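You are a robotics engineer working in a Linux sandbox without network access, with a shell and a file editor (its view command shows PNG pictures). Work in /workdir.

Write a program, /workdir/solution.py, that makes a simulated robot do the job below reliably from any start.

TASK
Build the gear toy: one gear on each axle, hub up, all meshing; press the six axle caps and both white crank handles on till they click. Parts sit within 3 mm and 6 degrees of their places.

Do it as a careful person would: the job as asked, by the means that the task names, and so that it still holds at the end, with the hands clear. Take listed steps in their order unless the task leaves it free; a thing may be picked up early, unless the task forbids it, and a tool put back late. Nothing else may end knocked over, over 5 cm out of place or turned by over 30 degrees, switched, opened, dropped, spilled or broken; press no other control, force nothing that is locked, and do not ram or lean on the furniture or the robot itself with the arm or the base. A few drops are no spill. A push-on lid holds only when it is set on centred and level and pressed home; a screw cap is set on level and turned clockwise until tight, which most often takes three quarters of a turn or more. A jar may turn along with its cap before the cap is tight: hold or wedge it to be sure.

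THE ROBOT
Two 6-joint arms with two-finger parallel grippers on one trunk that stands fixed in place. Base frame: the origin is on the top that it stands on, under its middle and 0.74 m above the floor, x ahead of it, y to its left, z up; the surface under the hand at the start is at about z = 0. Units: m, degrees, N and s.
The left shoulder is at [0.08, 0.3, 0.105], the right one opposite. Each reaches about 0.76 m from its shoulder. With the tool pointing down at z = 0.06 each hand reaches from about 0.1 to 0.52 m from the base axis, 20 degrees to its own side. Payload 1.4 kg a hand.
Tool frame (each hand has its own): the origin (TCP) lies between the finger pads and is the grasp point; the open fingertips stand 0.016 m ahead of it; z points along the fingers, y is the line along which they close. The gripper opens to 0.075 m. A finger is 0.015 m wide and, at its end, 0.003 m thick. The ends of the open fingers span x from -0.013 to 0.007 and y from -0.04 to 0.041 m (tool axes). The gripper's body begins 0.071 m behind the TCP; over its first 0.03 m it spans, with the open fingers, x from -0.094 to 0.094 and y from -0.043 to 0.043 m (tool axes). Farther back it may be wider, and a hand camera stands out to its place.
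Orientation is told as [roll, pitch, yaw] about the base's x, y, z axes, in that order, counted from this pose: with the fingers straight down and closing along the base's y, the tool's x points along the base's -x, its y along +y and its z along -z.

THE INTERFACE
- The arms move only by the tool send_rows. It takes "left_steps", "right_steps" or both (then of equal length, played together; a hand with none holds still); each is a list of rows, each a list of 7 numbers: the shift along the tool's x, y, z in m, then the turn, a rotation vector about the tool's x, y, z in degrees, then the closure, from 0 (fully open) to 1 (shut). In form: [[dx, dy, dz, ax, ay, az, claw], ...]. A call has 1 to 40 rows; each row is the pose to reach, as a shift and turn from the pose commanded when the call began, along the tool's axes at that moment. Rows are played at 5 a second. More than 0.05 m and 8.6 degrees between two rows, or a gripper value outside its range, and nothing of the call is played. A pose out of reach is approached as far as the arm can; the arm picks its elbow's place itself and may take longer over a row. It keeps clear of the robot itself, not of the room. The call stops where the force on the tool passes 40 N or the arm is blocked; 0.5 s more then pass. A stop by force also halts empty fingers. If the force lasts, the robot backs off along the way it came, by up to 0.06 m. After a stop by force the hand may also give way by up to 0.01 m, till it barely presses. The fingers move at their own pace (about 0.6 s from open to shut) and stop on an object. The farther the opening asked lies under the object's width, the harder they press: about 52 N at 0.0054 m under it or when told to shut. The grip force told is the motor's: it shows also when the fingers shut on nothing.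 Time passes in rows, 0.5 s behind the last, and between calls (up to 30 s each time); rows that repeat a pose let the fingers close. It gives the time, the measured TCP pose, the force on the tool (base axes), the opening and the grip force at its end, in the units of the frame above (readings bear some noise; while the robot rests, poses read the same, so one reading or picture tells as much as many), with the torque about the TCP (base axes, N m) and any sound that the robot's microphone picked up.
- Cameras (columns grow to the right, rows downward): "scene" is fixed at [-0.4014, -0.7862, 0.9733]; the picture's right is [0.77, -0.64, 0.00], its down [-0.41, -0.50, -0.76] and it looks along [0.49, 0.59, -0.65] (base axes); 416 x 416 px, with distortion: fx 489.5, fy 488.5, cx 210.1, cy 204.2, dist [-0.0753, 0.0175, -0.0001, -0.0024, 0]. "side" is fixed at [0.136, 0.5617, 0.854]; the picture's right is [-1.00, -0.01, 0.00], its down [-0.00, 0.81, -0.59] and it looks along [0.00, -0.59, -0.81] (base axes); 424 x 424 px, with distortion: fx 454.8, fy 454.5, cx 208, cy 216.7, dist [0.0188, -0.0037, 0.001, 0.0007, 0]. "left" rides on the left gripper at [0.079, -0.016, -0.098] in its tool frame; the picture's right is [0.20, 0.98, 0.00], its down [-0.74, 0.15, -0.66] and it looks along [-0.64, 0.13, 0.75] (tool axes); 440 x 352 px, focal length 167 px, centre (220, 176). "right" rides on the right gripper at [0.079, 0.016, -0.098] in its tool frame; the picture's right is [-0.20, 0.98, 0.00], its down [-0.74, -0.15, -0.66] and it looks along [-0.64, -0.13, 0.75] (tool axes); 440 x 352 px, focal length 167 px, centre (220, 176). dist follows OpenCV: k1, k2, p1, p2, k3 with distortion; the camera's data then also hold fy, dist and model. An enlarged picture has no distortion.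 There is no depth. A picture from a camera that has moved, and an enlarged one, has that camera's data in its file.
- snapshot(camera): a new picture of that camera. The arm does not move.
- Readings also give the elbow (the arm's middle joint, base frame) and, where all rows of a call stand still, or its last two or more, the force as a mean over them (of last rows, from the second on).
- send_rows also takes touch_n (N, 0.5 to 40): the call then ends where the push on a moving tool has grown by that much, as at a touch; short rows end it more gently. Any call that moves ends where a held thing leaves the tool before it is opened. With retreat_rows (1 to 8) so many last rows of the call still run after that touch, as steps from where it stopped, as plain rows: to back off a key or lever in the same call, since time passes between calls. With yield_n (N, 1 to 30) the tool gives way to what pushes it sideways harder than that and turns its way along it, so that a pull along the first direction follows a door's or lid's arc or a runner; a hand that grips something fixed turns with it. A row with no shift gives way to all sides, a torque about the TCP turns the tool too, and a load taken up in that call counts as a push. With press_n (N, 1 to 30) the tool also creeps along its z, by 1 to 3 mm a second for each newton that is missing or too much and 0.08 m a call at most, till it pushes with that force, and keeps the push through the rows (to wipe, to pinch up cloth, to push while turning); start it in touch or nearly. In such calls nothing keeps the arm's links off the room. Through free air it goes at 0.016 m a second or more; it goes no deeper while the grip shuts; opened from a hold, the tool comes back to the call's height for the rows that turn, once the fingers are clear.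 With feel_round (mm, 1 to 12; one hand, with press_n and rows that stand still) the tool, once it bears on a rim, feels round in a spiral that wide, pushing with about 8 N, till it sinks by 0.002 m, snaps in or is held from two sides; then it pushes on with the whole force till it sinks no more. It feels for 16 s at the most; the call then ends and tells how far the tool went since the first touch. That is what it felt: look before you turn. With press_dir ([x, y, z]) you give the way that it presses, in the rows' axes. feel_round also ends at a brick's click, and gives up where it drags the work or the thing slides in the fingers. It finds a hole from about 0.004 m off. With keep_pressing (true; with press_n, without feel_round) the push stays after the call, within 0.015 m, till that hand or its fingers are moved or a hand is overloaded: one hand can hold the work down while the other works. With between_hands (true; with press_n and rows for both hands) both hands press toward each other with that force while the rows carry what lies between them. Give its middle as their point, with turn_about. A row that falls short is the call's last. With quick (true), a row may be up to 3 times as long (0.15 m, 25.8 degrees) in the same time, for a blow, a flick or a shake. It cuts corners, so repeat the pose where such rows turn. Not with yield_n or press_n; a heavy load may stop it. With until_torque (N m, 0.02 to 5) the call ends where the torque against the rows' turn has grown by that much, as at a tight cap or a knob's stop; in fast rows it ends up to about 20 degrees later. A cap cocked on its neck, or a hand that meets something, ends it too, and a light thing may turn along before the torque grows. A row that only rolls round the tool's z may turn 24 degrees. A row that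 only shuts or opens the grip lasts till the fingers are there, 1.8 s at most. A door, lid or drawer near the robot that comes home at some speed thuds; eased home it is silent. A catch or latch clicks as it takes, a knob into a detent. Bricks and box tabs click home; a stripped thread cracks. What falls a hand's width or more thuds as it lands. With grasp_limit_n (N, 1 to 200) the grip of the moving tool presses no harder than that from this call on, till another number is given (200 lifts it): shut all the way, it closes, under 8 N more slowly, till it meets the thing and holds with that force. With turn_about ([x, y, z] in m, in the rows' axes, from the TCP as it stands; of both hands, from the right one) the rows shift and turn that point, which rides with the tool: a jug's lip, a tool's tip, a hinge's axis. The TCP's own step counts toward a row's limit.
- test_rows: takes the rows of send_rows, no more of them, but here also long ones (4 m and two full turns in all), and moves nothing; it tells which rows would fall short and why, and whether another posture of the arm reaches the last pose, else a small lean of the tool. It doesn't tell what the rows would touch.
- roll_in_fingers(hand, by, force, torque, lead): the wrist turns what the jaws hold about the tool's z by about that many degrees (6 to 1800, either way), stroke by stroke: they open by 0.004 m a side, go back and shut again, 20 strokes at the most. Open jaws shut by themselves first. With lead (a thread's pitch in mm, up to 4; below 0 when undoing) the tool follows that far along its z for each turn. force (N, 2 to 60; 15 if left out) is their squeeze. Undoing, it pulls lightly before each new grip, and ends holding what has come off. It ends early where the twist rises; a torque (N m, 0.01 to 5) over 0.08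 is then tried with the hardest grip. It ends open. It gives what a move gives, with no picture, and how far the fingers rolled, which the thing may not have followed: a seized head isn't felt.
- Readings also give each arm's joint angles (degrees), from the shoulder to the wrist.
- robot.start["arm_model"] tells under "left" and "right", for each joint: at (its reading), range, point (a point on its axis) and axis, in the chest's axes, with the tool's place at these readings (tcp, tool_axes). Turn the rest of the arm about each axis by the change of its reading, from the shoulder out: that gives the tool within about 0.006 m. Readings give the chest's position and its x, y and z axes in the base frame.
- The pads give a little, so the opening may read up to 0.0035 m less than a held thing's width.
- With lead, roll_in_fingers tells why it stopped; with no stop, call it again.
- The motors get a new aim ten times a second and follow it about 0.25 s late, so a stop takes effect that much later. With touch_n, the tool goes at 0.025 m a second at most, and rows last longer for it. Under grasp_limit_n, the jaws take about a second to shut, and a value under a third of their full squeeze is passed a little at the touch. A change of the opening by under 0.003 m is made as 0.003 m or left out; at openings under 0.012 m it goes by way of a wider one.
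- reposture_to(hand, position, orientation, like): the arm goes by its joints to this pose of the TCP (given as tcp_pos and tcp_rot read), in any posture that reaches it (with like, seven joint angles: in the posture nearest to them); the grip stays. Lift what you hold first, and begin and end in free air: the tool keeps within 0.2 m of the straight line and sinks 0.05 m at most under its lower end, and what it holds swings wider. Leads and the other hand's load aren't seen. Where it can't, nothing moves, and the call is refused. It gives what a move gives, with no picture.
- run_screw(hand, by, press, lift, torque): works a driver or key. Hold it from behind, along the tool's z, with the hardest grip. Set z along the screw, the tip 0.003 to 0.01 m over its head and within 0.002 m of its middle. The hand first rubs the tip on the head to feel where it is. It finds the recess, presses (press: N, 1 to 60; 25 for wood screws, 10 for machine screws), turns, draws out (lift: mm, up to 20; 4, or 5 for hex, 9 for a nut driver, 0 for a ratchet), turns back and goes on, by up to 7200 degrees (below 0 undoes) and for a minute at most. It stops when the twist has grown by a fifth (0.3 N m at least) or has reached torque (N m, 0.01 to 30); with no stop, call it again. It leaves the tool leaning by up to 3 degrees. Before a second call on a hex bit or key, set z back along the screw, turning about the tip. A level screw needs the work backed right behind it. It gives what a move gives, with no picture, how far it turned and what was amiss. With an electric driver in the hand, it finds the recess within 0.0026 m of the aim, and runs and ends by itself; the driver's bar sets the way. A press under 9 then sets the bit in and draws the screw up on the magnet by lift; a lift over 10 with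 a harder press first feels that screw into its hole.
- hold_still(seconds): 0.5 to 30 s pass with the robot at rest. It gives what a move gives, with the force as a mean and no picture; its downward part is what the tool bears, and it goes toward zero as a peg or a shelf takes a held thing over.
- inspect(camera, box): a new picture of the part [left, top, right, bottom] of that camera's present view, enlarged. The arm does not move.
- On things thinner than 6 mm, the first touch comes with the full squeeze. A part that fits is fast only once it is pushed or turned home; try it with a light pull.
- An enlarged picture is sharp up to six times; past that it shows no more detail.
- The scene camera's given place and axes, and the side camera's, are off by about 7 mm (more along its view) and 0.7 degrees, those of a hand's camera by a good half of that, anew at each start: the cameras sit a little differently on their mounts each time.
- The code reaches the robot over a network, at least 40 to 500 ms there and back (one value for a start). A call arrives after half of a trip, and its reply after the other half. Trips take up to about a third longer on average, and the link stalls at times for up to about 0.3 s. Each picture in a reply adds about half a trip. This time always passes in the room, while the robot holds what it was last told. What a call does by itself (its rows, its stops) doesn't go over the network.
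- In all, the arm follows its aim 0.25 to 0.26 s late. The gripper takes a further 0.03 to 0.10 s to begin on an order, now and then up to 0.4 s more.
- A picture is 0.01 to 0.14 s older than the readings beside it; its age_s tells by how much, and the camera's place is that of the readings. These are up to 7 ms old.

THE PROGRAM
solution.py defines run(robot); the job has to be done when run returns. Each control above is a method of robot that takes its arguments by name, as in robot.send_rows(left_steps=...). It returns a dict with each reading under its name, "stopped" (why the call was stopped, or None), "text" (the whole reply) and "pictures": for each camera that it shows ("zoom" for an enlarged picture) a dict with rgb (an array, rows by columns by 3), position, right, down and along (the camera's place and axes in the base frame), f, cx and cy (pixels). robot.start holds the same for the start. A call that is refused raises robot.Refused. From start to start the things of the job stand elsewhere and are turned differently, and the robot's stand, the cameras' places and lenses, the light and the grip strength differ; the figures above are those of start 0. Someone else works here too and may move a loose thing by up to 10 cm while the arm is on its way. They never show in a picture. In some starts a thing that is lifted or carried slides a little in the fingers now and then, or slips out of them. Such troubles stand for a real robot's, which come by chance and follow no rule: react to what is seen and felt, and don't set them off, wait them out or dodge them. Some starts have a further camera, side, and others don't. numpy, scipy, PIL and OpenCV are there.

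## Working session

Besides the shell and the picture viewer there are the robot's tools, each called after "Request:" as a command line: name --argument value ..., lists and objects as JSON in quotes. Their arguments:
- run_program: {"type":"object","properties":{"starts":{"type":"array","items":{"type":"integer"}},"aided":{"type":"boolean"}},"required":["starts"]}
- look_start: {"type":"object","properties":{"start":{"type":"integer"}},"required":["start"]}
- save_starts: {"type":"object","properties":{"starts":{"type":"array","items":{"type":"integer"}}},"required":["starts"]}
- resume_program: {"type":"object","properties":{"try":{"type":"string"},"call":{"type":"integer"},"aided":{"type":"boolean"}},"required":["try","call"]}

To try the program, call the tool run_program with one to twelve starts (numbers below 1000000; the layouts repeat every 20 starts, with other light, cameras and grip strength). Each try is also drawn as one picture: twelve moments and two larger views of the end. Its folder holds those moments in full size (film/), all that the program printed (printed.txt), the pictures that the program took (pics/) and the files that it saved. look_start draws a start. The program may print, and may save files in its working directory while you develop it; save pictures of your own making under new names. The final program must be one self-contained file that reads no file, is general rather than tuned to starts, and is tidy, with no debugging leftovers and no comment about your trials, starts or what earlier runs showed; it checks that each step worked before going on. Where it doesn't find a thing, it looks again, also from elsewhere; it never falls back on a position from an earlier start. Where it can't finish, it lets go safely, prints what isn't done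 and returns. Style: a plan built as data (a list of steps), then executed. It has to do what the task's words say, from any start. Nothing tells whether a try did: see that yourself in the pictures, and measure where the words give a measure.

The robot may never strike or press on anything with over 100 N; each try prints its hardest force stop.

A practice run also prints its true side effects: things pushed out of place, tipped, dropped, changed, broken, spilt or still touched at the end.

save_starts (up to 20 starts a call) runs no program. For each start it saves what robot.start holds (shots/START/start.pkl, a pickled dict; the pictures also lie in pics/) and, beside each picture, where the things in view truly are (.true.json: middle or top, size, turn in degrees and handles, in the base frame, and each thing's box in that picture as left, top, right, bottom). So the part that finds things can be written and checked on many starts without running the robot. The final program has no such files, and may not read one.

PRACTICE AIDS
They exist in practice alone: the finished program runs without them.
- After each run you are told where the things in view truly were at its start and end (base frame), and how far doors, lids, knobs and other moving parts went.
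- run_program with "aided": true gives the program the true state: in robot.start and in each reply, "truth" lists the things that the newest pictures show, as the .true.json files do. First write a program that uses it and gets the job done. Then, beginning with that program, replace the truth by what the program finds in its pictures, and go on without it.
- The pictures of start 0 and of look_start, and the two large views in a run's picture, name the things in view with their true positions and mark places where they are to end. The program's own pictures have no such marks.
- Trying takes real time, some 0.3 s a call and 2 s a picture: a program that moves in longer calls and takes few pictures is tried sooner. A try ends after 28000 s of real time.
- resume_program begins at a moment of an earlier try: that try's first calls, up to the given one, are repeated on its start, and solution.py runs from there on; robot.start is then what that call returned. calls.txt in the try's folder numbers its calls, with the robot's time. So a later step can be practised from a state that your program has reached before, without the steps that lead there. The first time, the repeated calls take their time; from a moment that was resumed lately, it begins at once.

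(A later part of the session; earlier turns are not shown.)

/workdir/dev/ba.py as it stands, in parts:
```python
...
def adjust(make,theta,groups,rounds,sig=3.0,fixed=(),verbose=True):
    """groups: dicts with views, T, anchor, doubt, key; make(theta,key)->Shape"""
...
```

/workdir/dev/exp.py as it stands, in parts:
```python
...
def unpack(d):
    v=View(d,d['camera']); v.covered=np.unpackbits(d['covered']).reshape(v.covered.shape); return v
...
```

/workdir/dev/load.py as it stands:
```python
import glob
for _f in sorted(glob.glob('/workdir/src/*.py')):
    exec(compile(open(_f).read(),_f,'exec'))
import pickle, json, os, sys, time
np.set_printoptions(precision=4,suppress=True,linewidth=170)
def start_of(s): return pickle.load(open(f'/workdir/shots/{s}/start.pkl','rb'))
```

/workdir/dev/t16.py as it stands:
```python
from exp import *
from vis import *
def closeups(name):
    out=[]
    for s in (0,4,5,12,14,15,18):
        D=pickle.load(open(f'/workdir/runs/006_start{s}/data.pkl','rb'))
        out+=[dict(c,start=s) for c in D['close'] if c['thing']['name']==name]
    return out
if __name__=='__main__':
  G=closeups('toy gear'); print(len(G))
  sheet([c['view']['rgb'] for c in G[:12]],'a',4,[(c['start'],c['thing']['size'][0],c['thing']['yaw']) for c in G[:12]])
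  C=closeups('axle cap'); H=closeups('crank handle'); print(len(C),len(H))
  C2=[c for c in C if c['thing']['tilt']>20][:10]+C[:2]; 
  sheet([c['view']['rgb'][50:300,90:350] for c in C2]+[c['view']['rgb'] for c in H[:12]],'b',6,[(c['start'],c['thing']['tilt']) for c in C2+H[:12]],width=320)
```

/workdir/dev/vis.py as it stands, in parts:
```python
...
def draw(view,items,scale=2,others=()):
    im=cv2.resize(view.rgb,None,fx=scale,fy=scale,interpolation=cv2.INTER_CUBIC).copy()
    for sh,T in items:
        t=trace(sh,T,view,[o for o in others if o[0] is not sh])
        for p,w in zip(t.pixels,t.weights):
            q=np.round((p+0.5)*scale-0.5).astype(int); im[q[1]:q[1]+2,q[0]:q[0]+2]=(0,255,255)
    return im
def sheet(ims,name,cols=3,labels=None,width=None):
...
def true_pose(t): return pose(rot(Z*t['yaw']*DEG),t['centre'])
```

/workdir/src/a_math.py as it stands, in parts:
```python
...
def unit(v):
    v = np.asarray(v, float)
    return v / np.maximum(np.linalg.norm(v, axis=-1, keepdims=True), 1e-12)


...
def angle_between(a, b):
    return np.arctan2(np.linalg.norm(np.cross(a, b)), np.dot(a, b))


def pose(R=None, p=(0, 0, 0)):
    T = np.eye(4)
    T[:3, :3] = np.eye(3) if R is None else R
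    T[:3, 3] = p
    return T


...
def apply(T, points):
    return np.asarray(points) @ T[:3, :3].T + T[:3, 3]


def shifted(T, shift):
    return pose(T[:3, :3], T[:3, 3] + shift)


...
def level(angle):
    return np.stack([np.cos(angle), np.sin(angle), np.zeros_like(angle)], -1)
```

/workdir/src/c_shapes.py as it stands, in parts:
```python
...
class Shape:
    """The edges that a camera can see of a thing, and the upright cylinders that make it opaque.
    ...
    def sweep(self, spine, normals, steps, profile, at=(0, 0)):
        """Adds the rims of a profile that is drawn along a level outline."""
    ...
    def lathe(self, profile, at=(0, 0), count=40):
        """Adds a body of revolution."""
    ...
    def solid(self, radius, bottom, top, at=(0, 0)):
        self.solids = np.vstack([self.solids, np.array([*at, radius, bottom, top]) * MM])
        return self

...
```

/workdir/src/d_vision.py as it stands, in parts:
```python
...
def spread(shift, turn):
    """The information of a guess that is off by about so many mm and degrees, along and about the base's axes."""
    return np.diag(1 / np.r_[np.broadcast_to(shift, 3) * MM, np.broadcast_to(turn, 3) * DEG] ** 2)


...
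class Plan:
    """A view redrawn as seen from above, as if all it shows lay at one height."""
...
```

View /workdir/view/a.png

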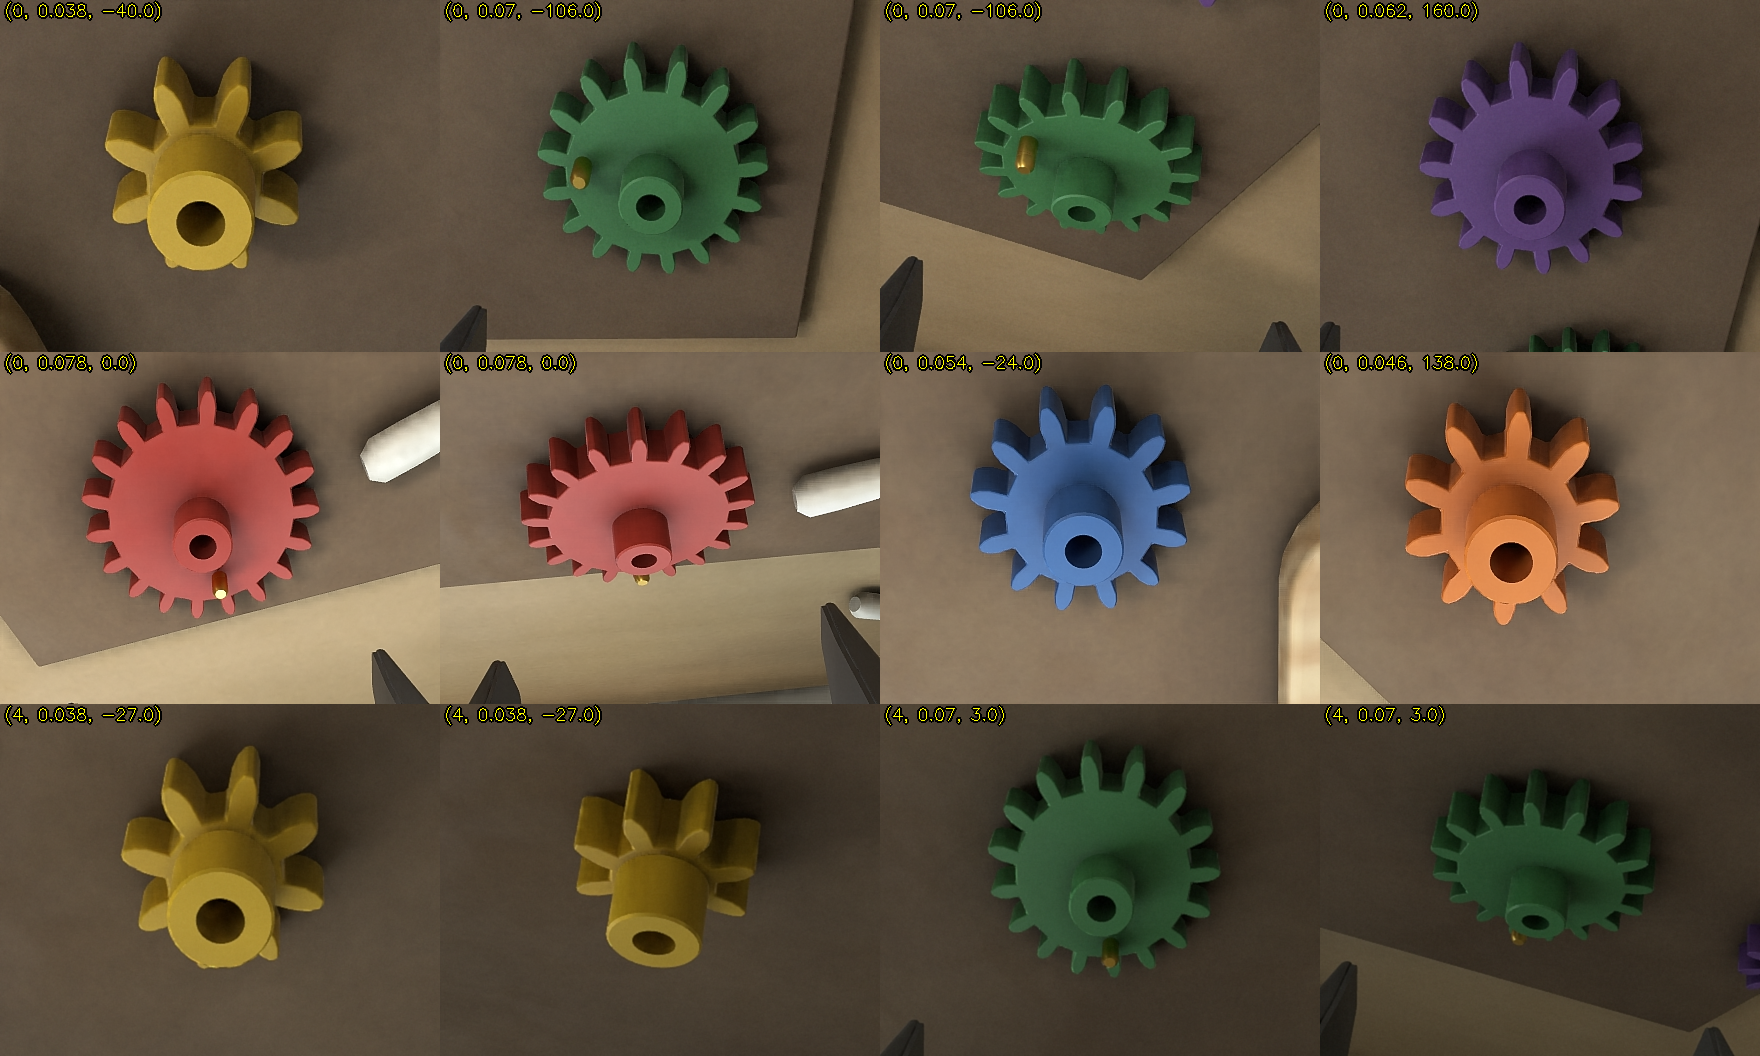

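View /workdir/view/b.png

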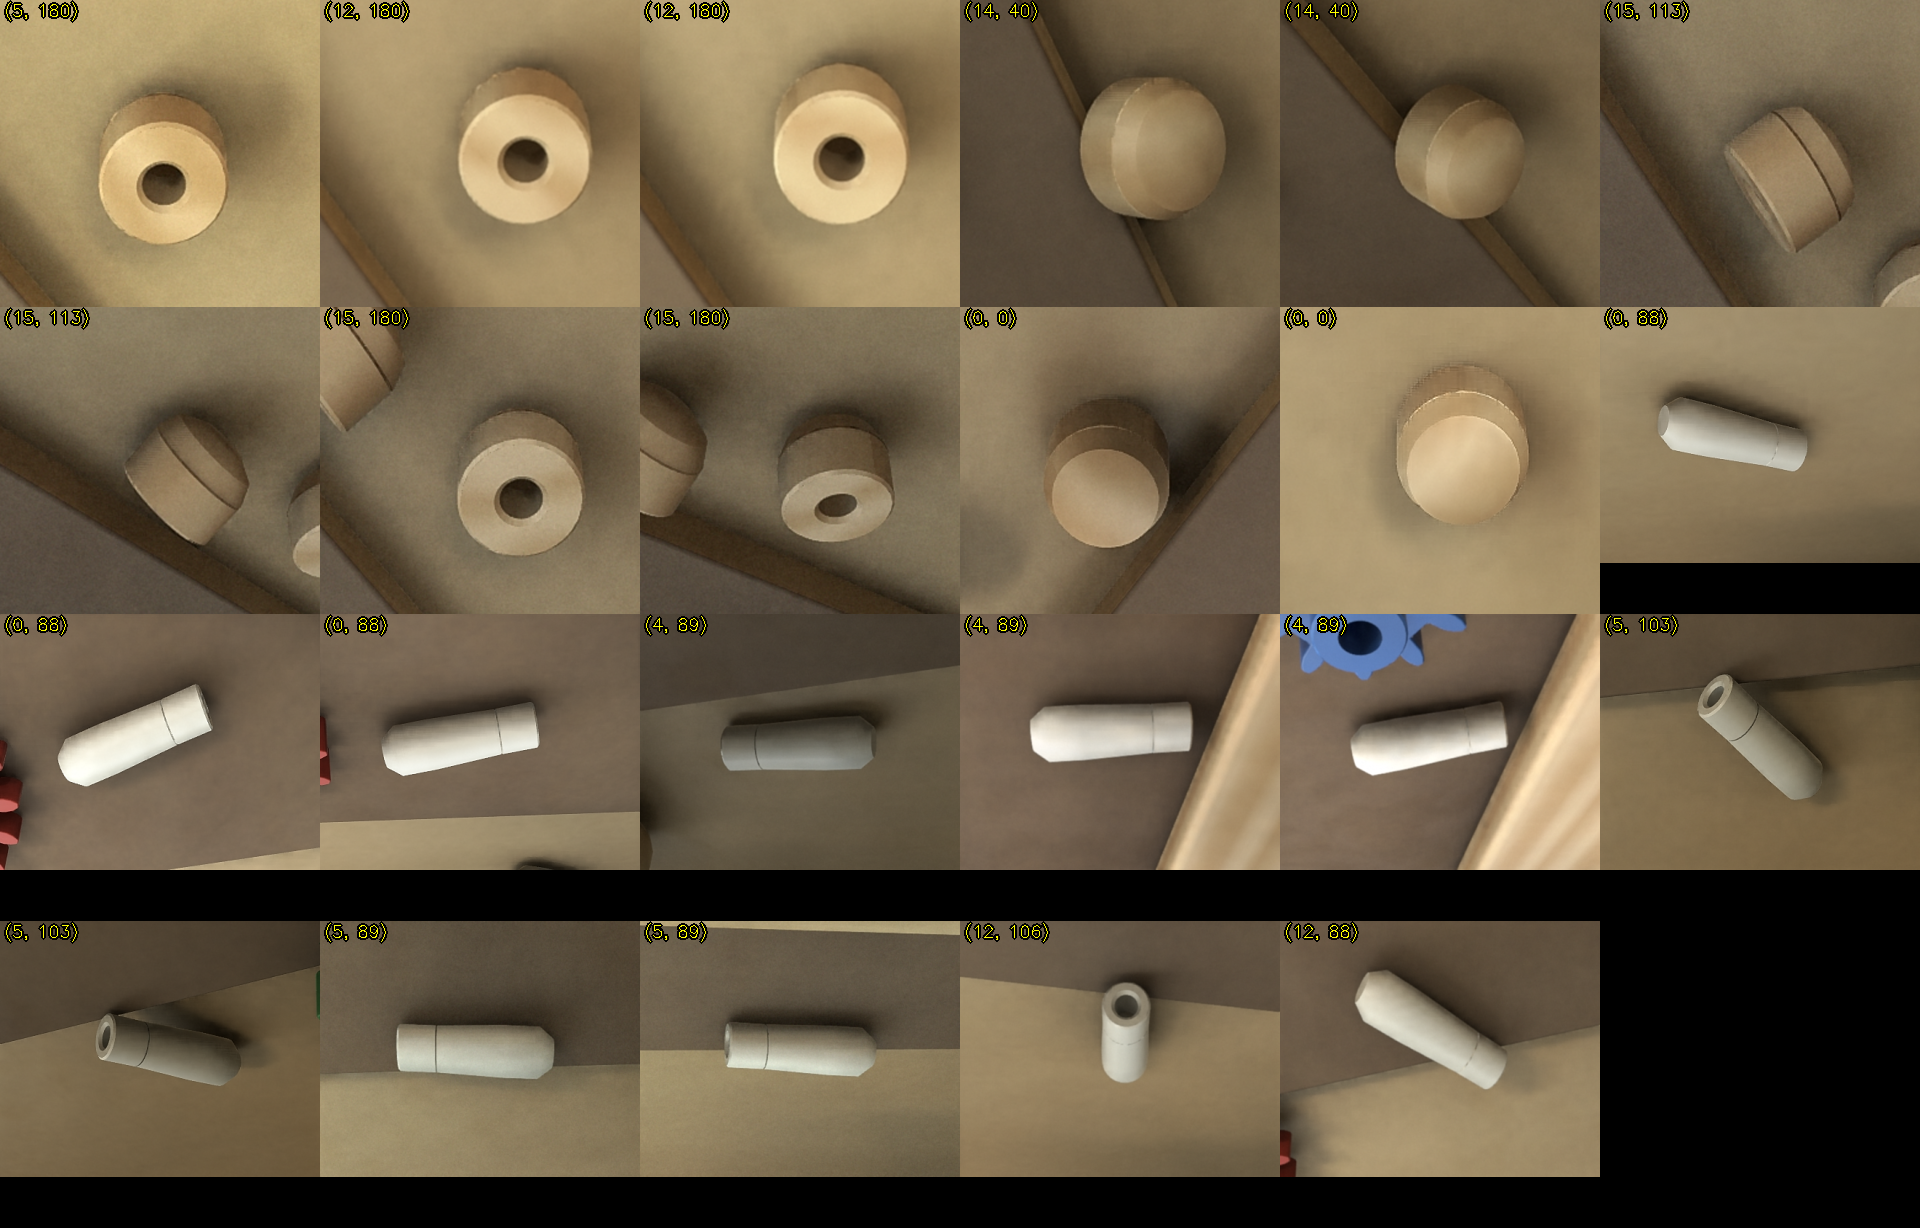

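```bash
cd /workdir/dev; cat > t17.py <<'E'
from t16 import *
from ba import adjust
def outline(corners,counts):
    P,N,L=[],[],[]
    for a,b,n in zip(corners,np.roll(corners,-1,0),itertools.cycle(counts)):
        for k in range(n): P.append(a+(b-a)*(k+.5)/n); N.append(unit([b[1]-a[1],a[0]-b[0]])); L.append(np.linalg.norm(b-a)/n)
    return np.array(P),np.array(N),np.array(L)
def gear(t,n):
    rp=2*n; half=[(rp-t['d'],t['w0']),(rp-1,t['w1']),(rp+1.2,t['w2']),(rp+t['a'],t['w3'])]
    tooth=np.array([(r,-w,0) for r,w in half]+[(r,w,0) for r,w in half[::-1]])
    C=np.vstack([tooth@rot(Z*2*np.pi*k/n).T for k in range(n)])[:,:2]
    s=Shape().sweep(*outline(C,(2,1,1,1,1,1,2,2)),[(-1,0,0),(0,0,0),(0,t['h'],.6),(-1,t['h'],0)])
    s.solid(rp-t['d'],0,t['h'])
    for k in range(n):
        for r,w in ((rp-3.6,2.1),(rp-1,2.1),(rp+1.4,1.4)): s.solid(w,0,t['h'],r*level(np.array(2*np.pi*k/n))[:2])
    s.lathe([(t['hr']+1,t['h'],0),(t['hr'],t['h'],.3),(t['hr'],t['H'],.8),(t['b'],t['H'],1),(t['b'],20,0)])
    if n>=16: s.lathe([(t['pr']+1,t['h'],0),(t['pr'],t['h'],1),(t['pr'],t['ph']-t['pc'],0),(t['pr']-t['pd'],t['ph'],.7),(0,t['ph'],0)],(t[f'px{n}'],t[f'py{n}']),16)
    return s
th=dict(d=4.7,a=3,w0=2.2,w1=2.3,w2=1.7,w3=.9,h=12,hr=9,H=26,b=4.3,pr=2.5,ph=22,pc=1,pd=.7,px16=21,py16=0,px18=25,py18=0)
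G=[]
for c in closeups('toy gear'):
    t=c['thing']; n=round((t['size'][0]*1000-6)/4); v=unpack(c['view']); T=true_pose(t); T[2,3]-=.013; S=gear(th,n); best=None
    for dx,dy in itertools.product((-4,0,4),(-4,0,4)):
        F=fit(S,shifted(T,np.array([dx,dy,0])*MM),[v],spread((8,8,2),(5,5,5)),(20,12,6,4))
        if best is None or F.support>best.support: best=F
    G.append(dict(views=[v],T=best.pose,anchor=T,doubt=spread((8,8,2),(8,8,10)),key=n,min=.4,thing=t,start=c['start']))
th,sd=adjust(gear,th,G,(12,8,6,4,4,3,3,2,2),sig=3,fixed=['a'])
print({k:round(float(v),2) for k,v in sd.items()}); print(np.round([g['fit'].share for g in G],2))
for s in sorted({g['start'] for g in G}):
    print(s,[(np.round((g['T'][2,3]-g['anchor'][2,3])*1000,1).item(),round(angle_between(g['T'][:3,2],Z)/DEG,1).__float__()) for g in G if g['start']==s and g['thing']['tilt']==0])
sheet([draw(g['views'][0],[(gear(th,g['key']),g['T'])],1.3) for g in G[:6]],'a',3)
E
time python t17.py
```

```text
reach 12 used 62 of 65 rms 1.316 share 0.78 step 0.646
reach 8 used 62 of 65 rms 0.743 share 0.80 step 0.973
reach 6 used 61 of 65 rms 0.635 share 0.78 step 1.139
reach 4 used 61 of 65 rms 0.548 share 0.75 step 0.564
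reach 4 used 61 of 65 rms 0.531 share 0.76 step 0.068
reach 3 used 61 of 65 rms 0.488 share 0.72 step 0.034
reach 3 used 61 of 65 rms 0.487 share 0.72 step 0.026
reach 2 used 61 of 65 rms 0.417 share 0.64 step 0.033
reach 2 used 61 of 65 rms 0.415 share 0.65 step 0.012
{'d': 5.37, 'a': 3.0, 'w0': 2.17, 'w1': 2.36, 'w2': 1.86, 'w3': 0.82, 'h': 11.47, 'hr': 9.35, 'H': 25.58, 'b': 4.25, 'pr': 2.66, 'ph': 21.69, 'pc': 1.85, 'pd': 0.81, 'px16': 21.55, 'py16': -0.07, 'px18': 21.61, 'py18': 0.02}
{'d': 0.01, 'w0': 0.01, 'w1': 0.01, 'w2': 0.02, 'w3': 0.03, 'h': 0.02, 'hr': 0.01, 'H': 0.02, 'b': 0.01, 'pr': 0.02, 'ph': 0.05, 'pc': 0.17, 'pd': 0.03, 'px16': 0.03, 'py16': 0.03, 'px18': 0.04, 'py18': 0.04}
[0.57 0.7  0.66 0.69 0.78 0.78 0.7  0.67 0.57 0.62 0.69 0.67 0.64 0.63 0.71 0.77 0.65 0.71 0.64 0.7  0.67 0.71 0.68 0.76 0.76 0.62 0.69 0.77 0.67 0.16 0.7  0.65 0.23
 0.74 0.73 0.7  0.67 0.56 0.62 0.56 0.66 0.73 0.74 0.67 0.75 0.66 0.55 0.58 0.67 0.61 0.77 0.77 0.68 0.7  0.65 0.03 0.04 0.66 0.6  0.67 0.77 0.67 0.73 0.67 0.7 ]
0 [(1.0, 0.7), (1.1, 0.5), (1.3, 0.4), (1.4, 0.7), (0.7, 0.4), (0.8, 0.4), (0.4, 0.9), (1.8, 0.7)]
4 [(1.2, 0.6), (1.7, 1.0), (0.9, 0.8), (1.8, 0.6), (1.8, 0.6), (2.3, 0.6), (1.8, 0.6), (2.5, 0.5), (0.6, 0.6), (1.2, 0.4), (1.0, 0.8)]
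5 [(1.1, 0.8), (1.0, 0.6), (0.7, 0.5), (0.9, 0.5), (0.7, 0.8), (0.4, 0.6), (1.9, 0.9)]
12 [(1.7, 2.1), (-0.4, 0.8), (0.1, 0.6), (-2.1, 9.3), (0.4, 1.1), (1.3, 1.0)]
14 [(1.1, 0.7), (0.9, 0.9), (0.3, 1.0), (0.1, 0.9), (0.8, 1.2)]
15 [(2.0, 0.7), (2.0, 0.8), (3.7, 0.8), (2.8, 0.8), (-0.5, 0.6), (-0.6, 0.4), (0.3, 1.0), (0.4, 0.6), (0.5, 1.1)]
18 [(-1.0, 3.0), (-0.3, 3.6), (5.7, 0.6), (4.8, 0.6), (4.2, 0.5), (3.2, 0.8), (2.3, 0.7), (2.5, 0.5), (4.4, 1.1), (3.5, 1.0)]
real	0m11.743s
user	0m11.751s
sys	0m0.144s
```

View /workdir/view/a.png

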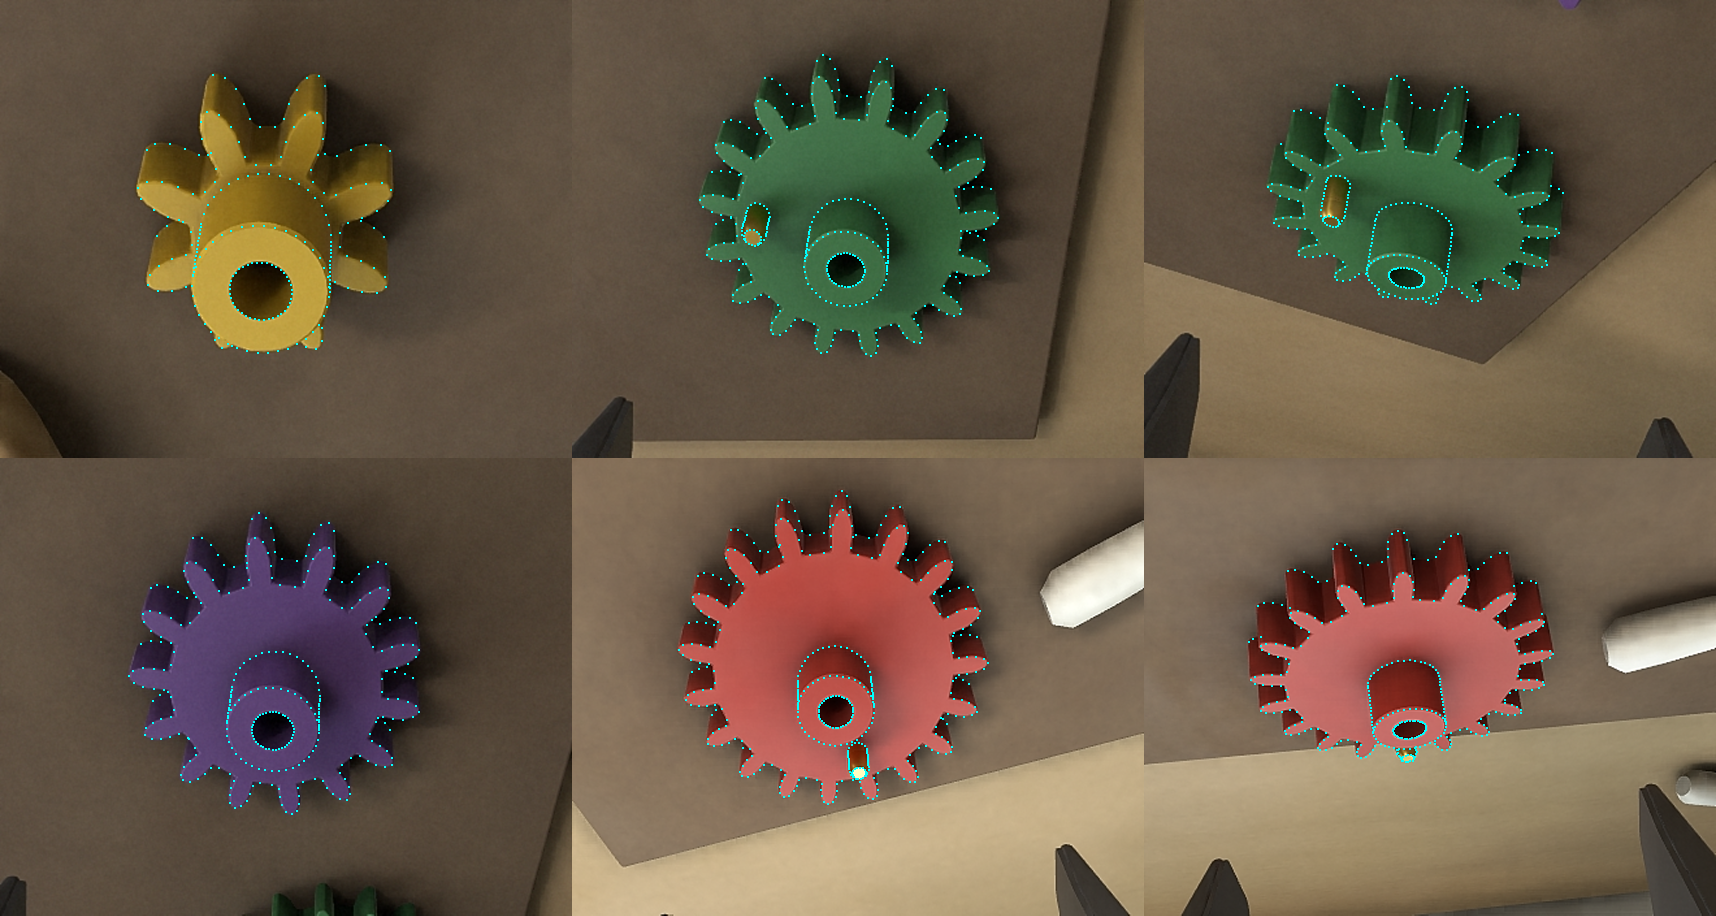

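```bash
cd /workdir/dev; cat > t18.py <<'E'
from t16 import *
from ba import adjust
def outline(corners,counts):
    P,N,L=[],[],[]
    for a,b,n in zip(corners,np.roll(corners,-1,0),itertools.cycle(counts)):
        for k in range(n): P.append(a+(b-a)*(k+.5)/n); N.append(unit([b[1]-a[1],a[0]-b[0]])); L.append(np.linalg.norm(b-a)/n)
    return np.array(P),np.array(N),np.array(L)
def gear(t,n):
    rp=2*n; half=[(rp-t['d'],t['w0']),(rp-1,t['w1']),(rp+1.4,t['w2']),(rp+t['a'],t['w3'])]
    tooth=np.array([(r,-w,0) for r,w in half]+[(r,w,0) for r,w in half[::-1]])
    C=np.vstack([tooth@rot(Z*2*np.pi*k/n).T for k in range(n)])[:,:2]
    P,N,L=outline(C,(2,1,1,1,1,1,2,2)); m=np.arange(len(P))%11<9; s=Shape()
    c=t['c']
    s.sweep(P[m],N[m],L[m],[(-1,t['z0'],0),(0,t['z0'],0),(0,t['h']-c,0),(-c,t['h'],.6),(-1,t['h'],0)])
    s.sweep(P[~m],N[~m],L[~m],[(-1,t['z0'],0),(0,t['z0'],0),(0,t['hd'],.6),(-1,t['hd'],0)])
    s.solid(rp-t['d'],0,t['hd'])
    for k in range(n):
        for r,w in ((rp-3.6,2.1),(rp-1,2.1),(rp+1.4,1.4)): s.solid(w,0,t['h'],r*level(np.array(2*np.pi*k/n))[:2])
    c=t['c2']
    s.lathe([(t['hr']+1,t['hd'],0),(t['hr'],t['hd'],.2),(t['hr'],t['H']-c,0),(t['hr']-c,t['H'],.7),(t['b'],t['H'],1),(t['b'],20,0)])
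    if n>=16: s.lathe([(t['pr']+1,t['hd'],0),(t['pr'],t['hd'],1),(t['pr'],t['ph']-t['pc'],0),(t['pr']-t['pd'],t['ph'],.7),(0,t['ph'],0)],(t['px'],0),16)
    return s
th=dict(d=5,a=3.4,w0=2.2,w1=2.4,w2=1.9,w3=.9,h=12,hd=11.7,z0=0.2,c=.3,c2=.3,hr=9.5,H=26,b=4.3,pr=2.7,ph=22,pc=1.8,pd=.8,px=22)
G=[]
for c in closeups('toy gear'):
    t=c['thing']; n=round((t['size'][0]*1000-6)/4); v=unpack(c['view']); T=true_pose(t); T[2,3]-=.013; S=gear(th,n); best=None
    for dx,dy in itertools.product((-4,0,4),(-4,0,4)):
        F=fit(S,shifted(T,np.array([dx,dy,0])*MM),[v],spread((8,8,2),(5,5,5)),(20,12,6,4))
        if best is None or F.support>best.support: best=F
    G.append(dict(views=[v],T=best.pose,anchor=T,doubt=spread((8,8,20),(8,8,10)),key=n,min=.4,thing=t,start=c['start']))
th,sd=adjust(gear,th,G,(8,6,4,4,3,3,3,2,2),sig=1,fixed=['H','px'],verbose=False)
print(np.round(np.median([g['fit'].share for g in G]),2))
for s in sorted({g['start'] for g in G}):
    print(s,[(g['key'],np.round((g['T'][2,3]-g['anchor'][2,3])*1000,1).item(),round(angle_between(g['T'][:3,2],Z)/DEG,1).__float__()) for g in G if g['start']==s and g['thing']['tilt']==0])
def cap(t,k=None):
    return Shape().lathe([(t['b'],6,0),(t['b'],t['bc'],.8),(t['b2'],0,.4),(t['r']-t['c'],0,.7),(t['r'],t['c'],0),(t['r'],t['h1'],.5),(t['r2'],t['H'],.6),(0,t['H'],0)],count=48)
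def handle(t,k=None):
    return Shape().lathe([(t['b'],6,0),(t['b'],t['bc'],.8),(t['b2'],0,.4),(t['r0']-t['c'],0,.7),(t['r0'],t['c'],0),(t['r1'],t['h1'],0),(t['r2'],t['h2'],0),(t['r3'],t['H'],.5),(0,t['H'],0)],count=32)
for name,make,th,fx in (('axle cap',cap,dict(b=3.1,bc=.8,b2=3.9,r=9.5,c=.4,h1=9.5,r2=7.5,H=14),['r']),('crank handle',handle,dict(b=2.8,bc=.8,b2=3.6,r0=6.2,c=.4,r1=6.4,h1=10,r2=7,h2=39,r3=4.3,H=44),['H','h1'])):
    G=[]; S=make(th)
    for c in closeups(name):
        t=c['thing']; v=unpack(c['view']); best=None; h=th['H']*MM/2
        for yaw in (np.arange(12)*30 if 5<t['tilt']<175 else [0]):
          for dx,dy in ((0,0),(4,0),(-4,0),(0,4),(0,-4)):
            R=rot(Z*yaw*DEG)@rot(Y*t['tilt']*DEG); T=pose(R,t['centre']-R[:,2]*h)
            F=fit(S,shifted(T,np.array([dx,dy,0])*MM),[v],spread((8,8,3),(5,5,15)),(24,16,10,6,4))
            if best is None or F.support>best.support: best=F; bT=T
        G.append(dict(views=[v],T=best.pose,anchor=bT,doubt=spread((8,8,10),(1,1,20) if t['tilt'] in(0,180) else 10),min=.3,thing=t,start=c['start']))
    th,sd=adjust(make,th,G,(8,6,4,4,3,3,3,2,2),sig=1,fixed=fx,verbose=False)
    print(np.round([g['fit'].share for g in G],2))
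    for s in sorted({g['start'] for g in G}):
        print(s,[(np.round((apply(g['T'],Z*h)[2]-g['thing']['centre'][2])*1000,1).item(),round(angle_between(g['T'][:3,2],Z)/DEG-g['thing']['tilt'],1).__float__()) for g in G if g['start']==s and g['fit'].share>.3])
    sheet([draw(g['views'][0],[(make(th),g['T'])],1.5)[80:450,100:560] for g in ([g for g in G if g['thing']['tilt']>5][2:9]+G[:1] if make is cap else G[2:10])],'a' if make is cap else 'b',4)
E
time python t18.py
```

```text
{'d': 5.04, 'a': 3.54, 'w0': 2.28, 'w1': 2.45, 'w2': 2.13, 'w3': 0.84, 'h': 11.57, 'hd': 11.65, 'z0': 0.02, 'c': 0.09, 'c2': 0.35, 'hr': 9.6, 'H': 26.0, 'b': 4.32, 'pr': 2.7, 'ph': 21.93, 'pc': 1.92, 'pd': 0.82, 'px': 22.0}
0.72
0 [(8, -2.6, 0.7), (16, -1.5, 0.4), (16, -0.6, 0.3), (14, -1.4, 0.6), (18, -1.6, 0.4), (18, -0.9, 0.3), (12, -2.7, 0.7), (10, -2.1, 0.7)]
4 [(8, -3.0, 0.7), (8, -0.7, 0.7), (16, -1.6, 0.6), (16, 0.1, 0.5), (14, -1.2, 0.4), (14, 0.1, 0.5), (18, -0.5, 0.6), (18, 0.8, 0.5), (12, -2.5, 0.5), (12, -0.9, 0.3), (10, -2.3, 0.7)]
5 [(14, -1.7, 0.7), (14, -0.9, 0.5), (18, -1.9, 0.5), (18, -1.2, 0.5), (12, -2.4, 0.7), (12, -1.9, 0.5), (10, -1.9, 0.8)]
12 [(8, 5.0, 1.9), (16, -3.0, 0.6), (16, -1.7, 0.5), (14, -2.3, 0.6), (12, -2.8, 0.9), (10, -2.6, 0.8)]
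14 [(8, -2.9, 0.8), (14, -1.9, 0.7), (12, -3.0, 0.9), (12, -2.3, 0.7), (10, -3.2, 1.1)]
15 [(8, -1.8, 0.6), (16, -0.2, 0.8), (14, 0.6, 0.6), (14, 0.6, 0.7), (18, -2.9, 0.5), (18, -2.3, 0.3), (12, -3.0, 0.8), (12, -1.9, 0.5), (10, -3.1, 1.0)]
18 [(8, -1.1, 5.3), (8, 3.1, 3.0), (16, 3.3, 0.4), (16, 3.2, 0.4), (14, 1.3, 0.3), (18, 1.4, 0.8), (12, -1.0, 0.8), (12, 0.3, 0.5), (10, 0.6, 1.1), (10, 0.6, 1.1)]
{'b': 3.1, 'bc': 0.8, 'b2': 3.23, 'r': 9.5, 'c': 0.1, 'h1': 8.11, 'r2': 7.96, 'H': 12.09}
[0.71 0.7  0.75 0.79 0.75 0.75 0.8  0.8  0.57 0.56 0.82 0.8  0.71 0.61 0.8  0.83 0.76 0.76 0.8  0.75 0.62 0.66 0.61 0.79 0.66 0.73 0.69 0.78 0.82 0.81 0.8  0.76 0.73
 0.42 0.51 0.44 0.3  0.83 0.82 0.78 0.78 0.68 0.76 0.77 0.83 0.61 0.57 0.85 0.72]
0 [(1.9, 0.3), (2.0, 0.3)]
4 [(1.9, 0.3), (2.0, 0.3), (1.2, 0.3), (1.6, 0.2), (1.5, 0.2), (1.7, 0.3), (1.6, 0.7), (1.6, 1.0), (2.1, 0.5), (2.1, 0.4)]
5 [(2.6, 0.5), (-0.7, -0.9), (1.6, 0.1), (2.1, 0.3), (1.9, 0.4), (2.1, 0.1)]
12 [(1.5, 0.2), (1.7, 0.5), (-0.0, -0.8), (0.2, -0.7)]
14 [(1.7, 0.2), (2.0, 0.1), (2.6, 0.2), (2.5, -0.5), (3.1, -0.3), (2.3, 0.0), (2.4, 0.3), (2.0, 0.1)]
15 [(2.8, 0.7), (1.9, 0.3), (1.1, 0.3), (5.3, -1.1), (4.6, -1.7), (-2.8, -2.0), (1.2, -0.6), (1.6, 0.3), (1.3, 0.1)]
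18 [(3.4, 0.6), (2.4, 0.4), (1.6, 0.6), (2.6, 0.4), (1.3, 0.4), (1.7, 0.1), (2.1, 0.5), (2.2, 0.4), (2.1, 0.4), (1.7, 0.1)]
{'b': 2.8, 'bc': 0.8, 'b2': 3.89, 'r0': 6.24, 'c': 0.44, 'r1': 6.32, 'h1': 10.0, 'r2': 7.26, 'h2': 39.65, 'r3': 4.04, 'H': 44.0}
[0.82 0.76 0.8  0.79 0.85 0.83 0.8  0.77 0.83 0.73 0.72 0.81 0.83 0.82 0.78 0.86 0.6  0.85 0.84 0.6  0.85 0.73]
0 [(-0.8, -0.3), (-2.2, -0.0), (-0.7, 0.7)]
4 [(0.1, -0.4), (-0.4, -0.3), (1.0, 0.2)]
5 [(-0.7, 0.0), (-0.7, -0.2), (-0.7, -1.1), (-0.8, -0.7)]
12 [(-2.1, -0.1), (-1.8, -0.1), (-1.3, 0.0)]
14 [(-1.3, -0.6), (-1.6, -0.3), (-1.0, -1.5), (-3.1, -4.1)]
15 [(0.3, 0.5), (-0.1, 0.7), (-2.1, 0.2)]
18 [(0.8, -0.5), (0.7, -0.3)]
real	0m25.793s
user	0m25.720s
sys	0m0.232s
```

View /workdir/view/a.png

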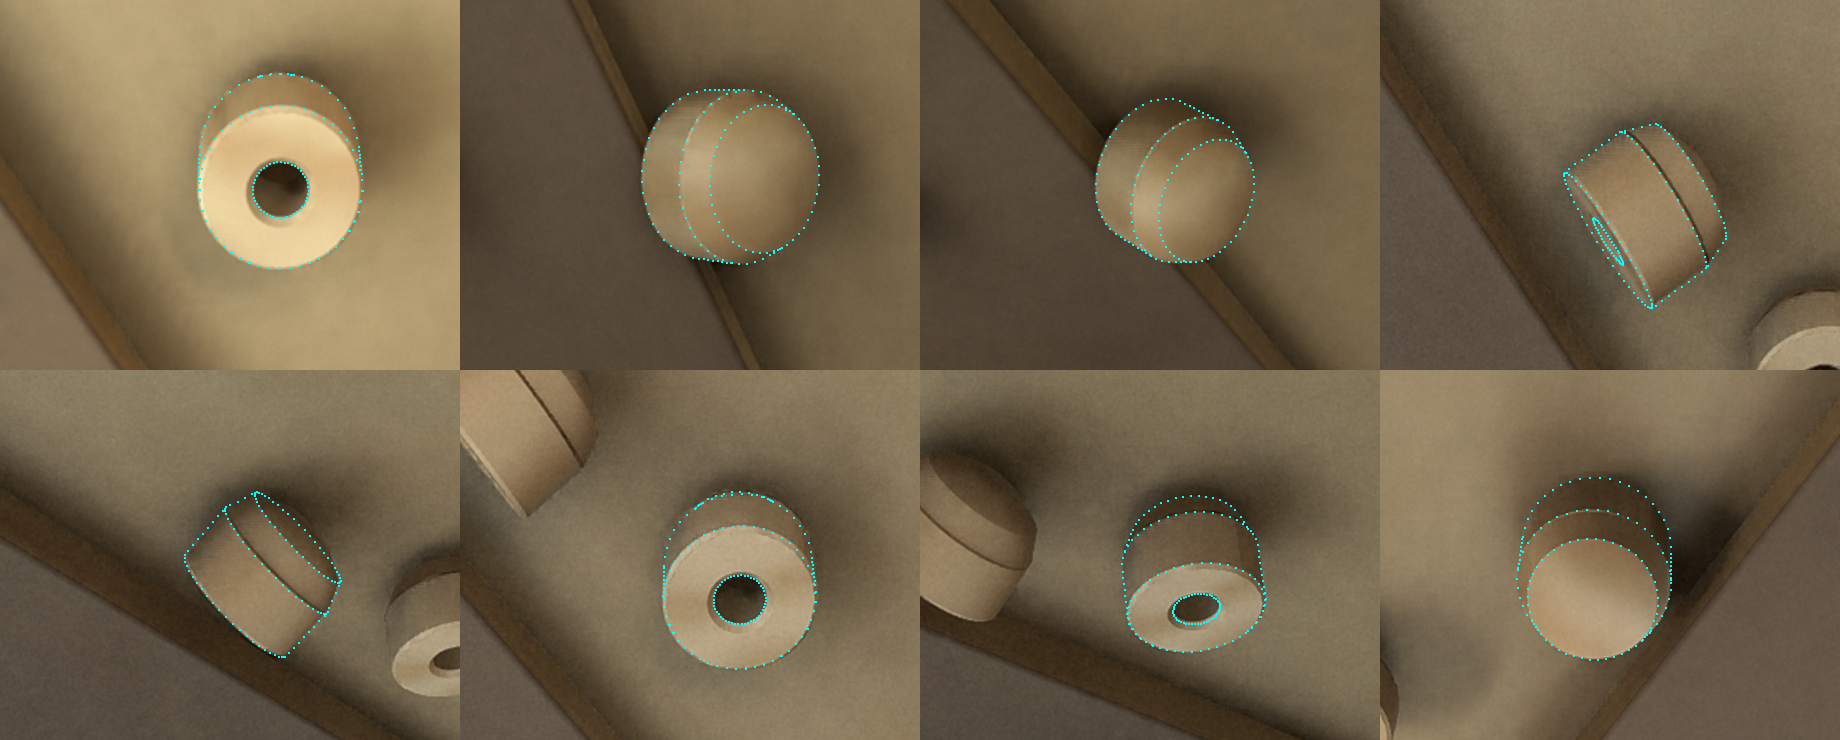

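View /workdir/view/b.png

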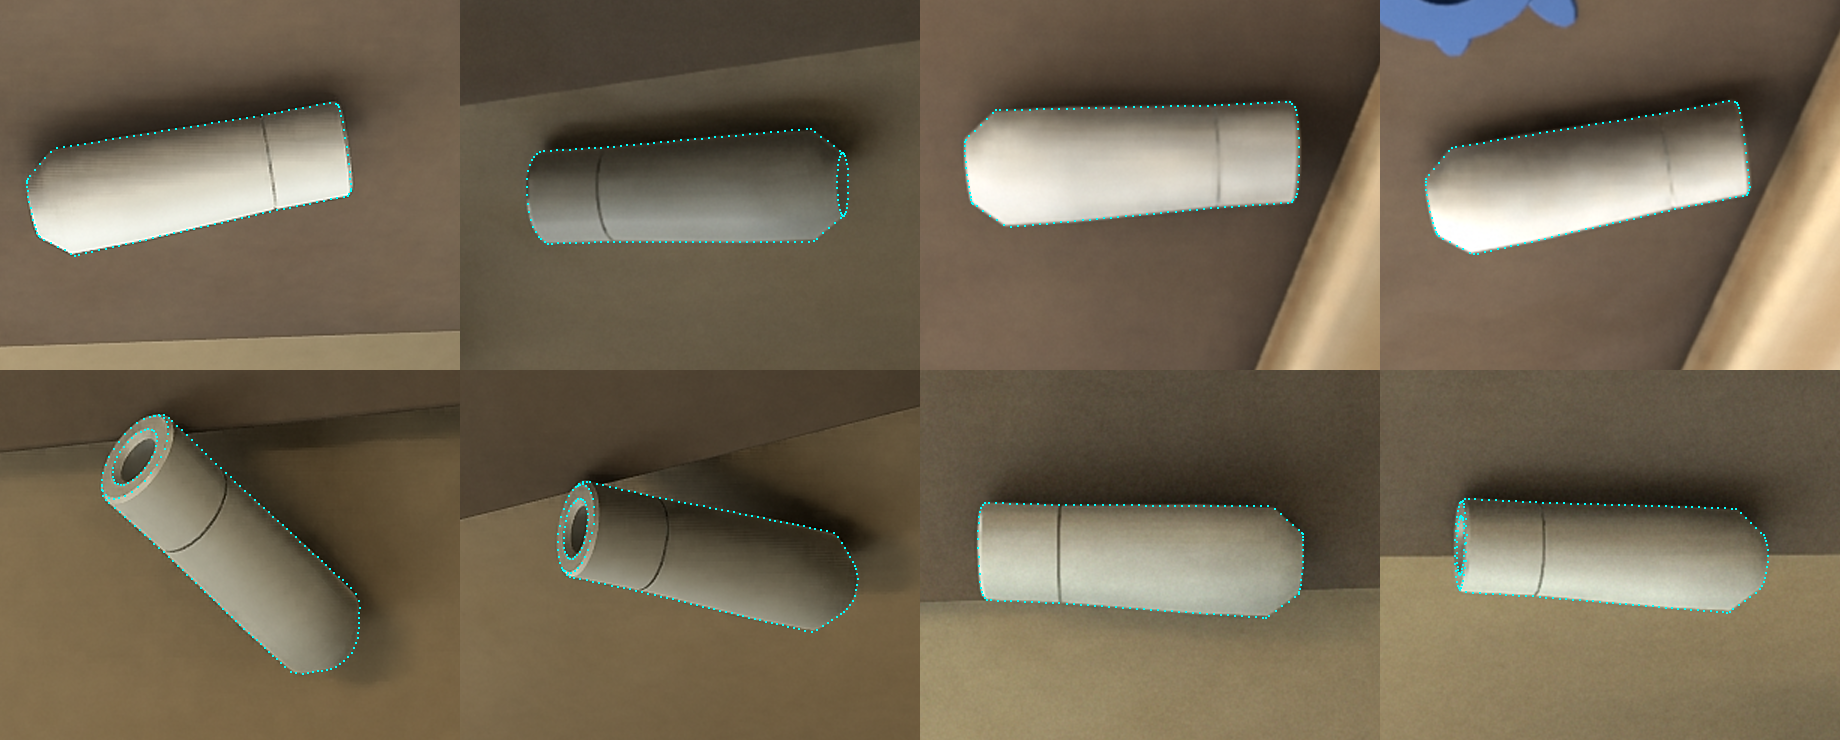

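```bash
cd /workdir/dev; cat > t19.py <<'E'
from exp import *
from vis import *
ims=[]
for s in (0,4,5,12,14,15,18):
    D=pickle.load(open(f'/workdir/runs/006_start{s}/data.pkl','rb')); acc=0;W=0
    for g in D['survey']:
        for d in g['views'][1:]:
            v=unpack(d); p=Plan(v,0.009,BENCH_LOW,BENCH_HIGH); w=p.shown*((v.eye[2]/np.linalg.norm(p.points-v.eye,axis=2))**12)
            acc=acc+p.rgb*w[...,None]; W=W+w
    im=(255*np.clip(acc/np.maximum(W,1e-12)[...,None],0,1)**.7).astype('u1')[::-1,::-1]; ims.append(np.ascontiguousarray(im))
sheet(ims[1:],'a',2,(4,5,12,14,15,18))
E
python t19.py
```

```text
(no output)
```

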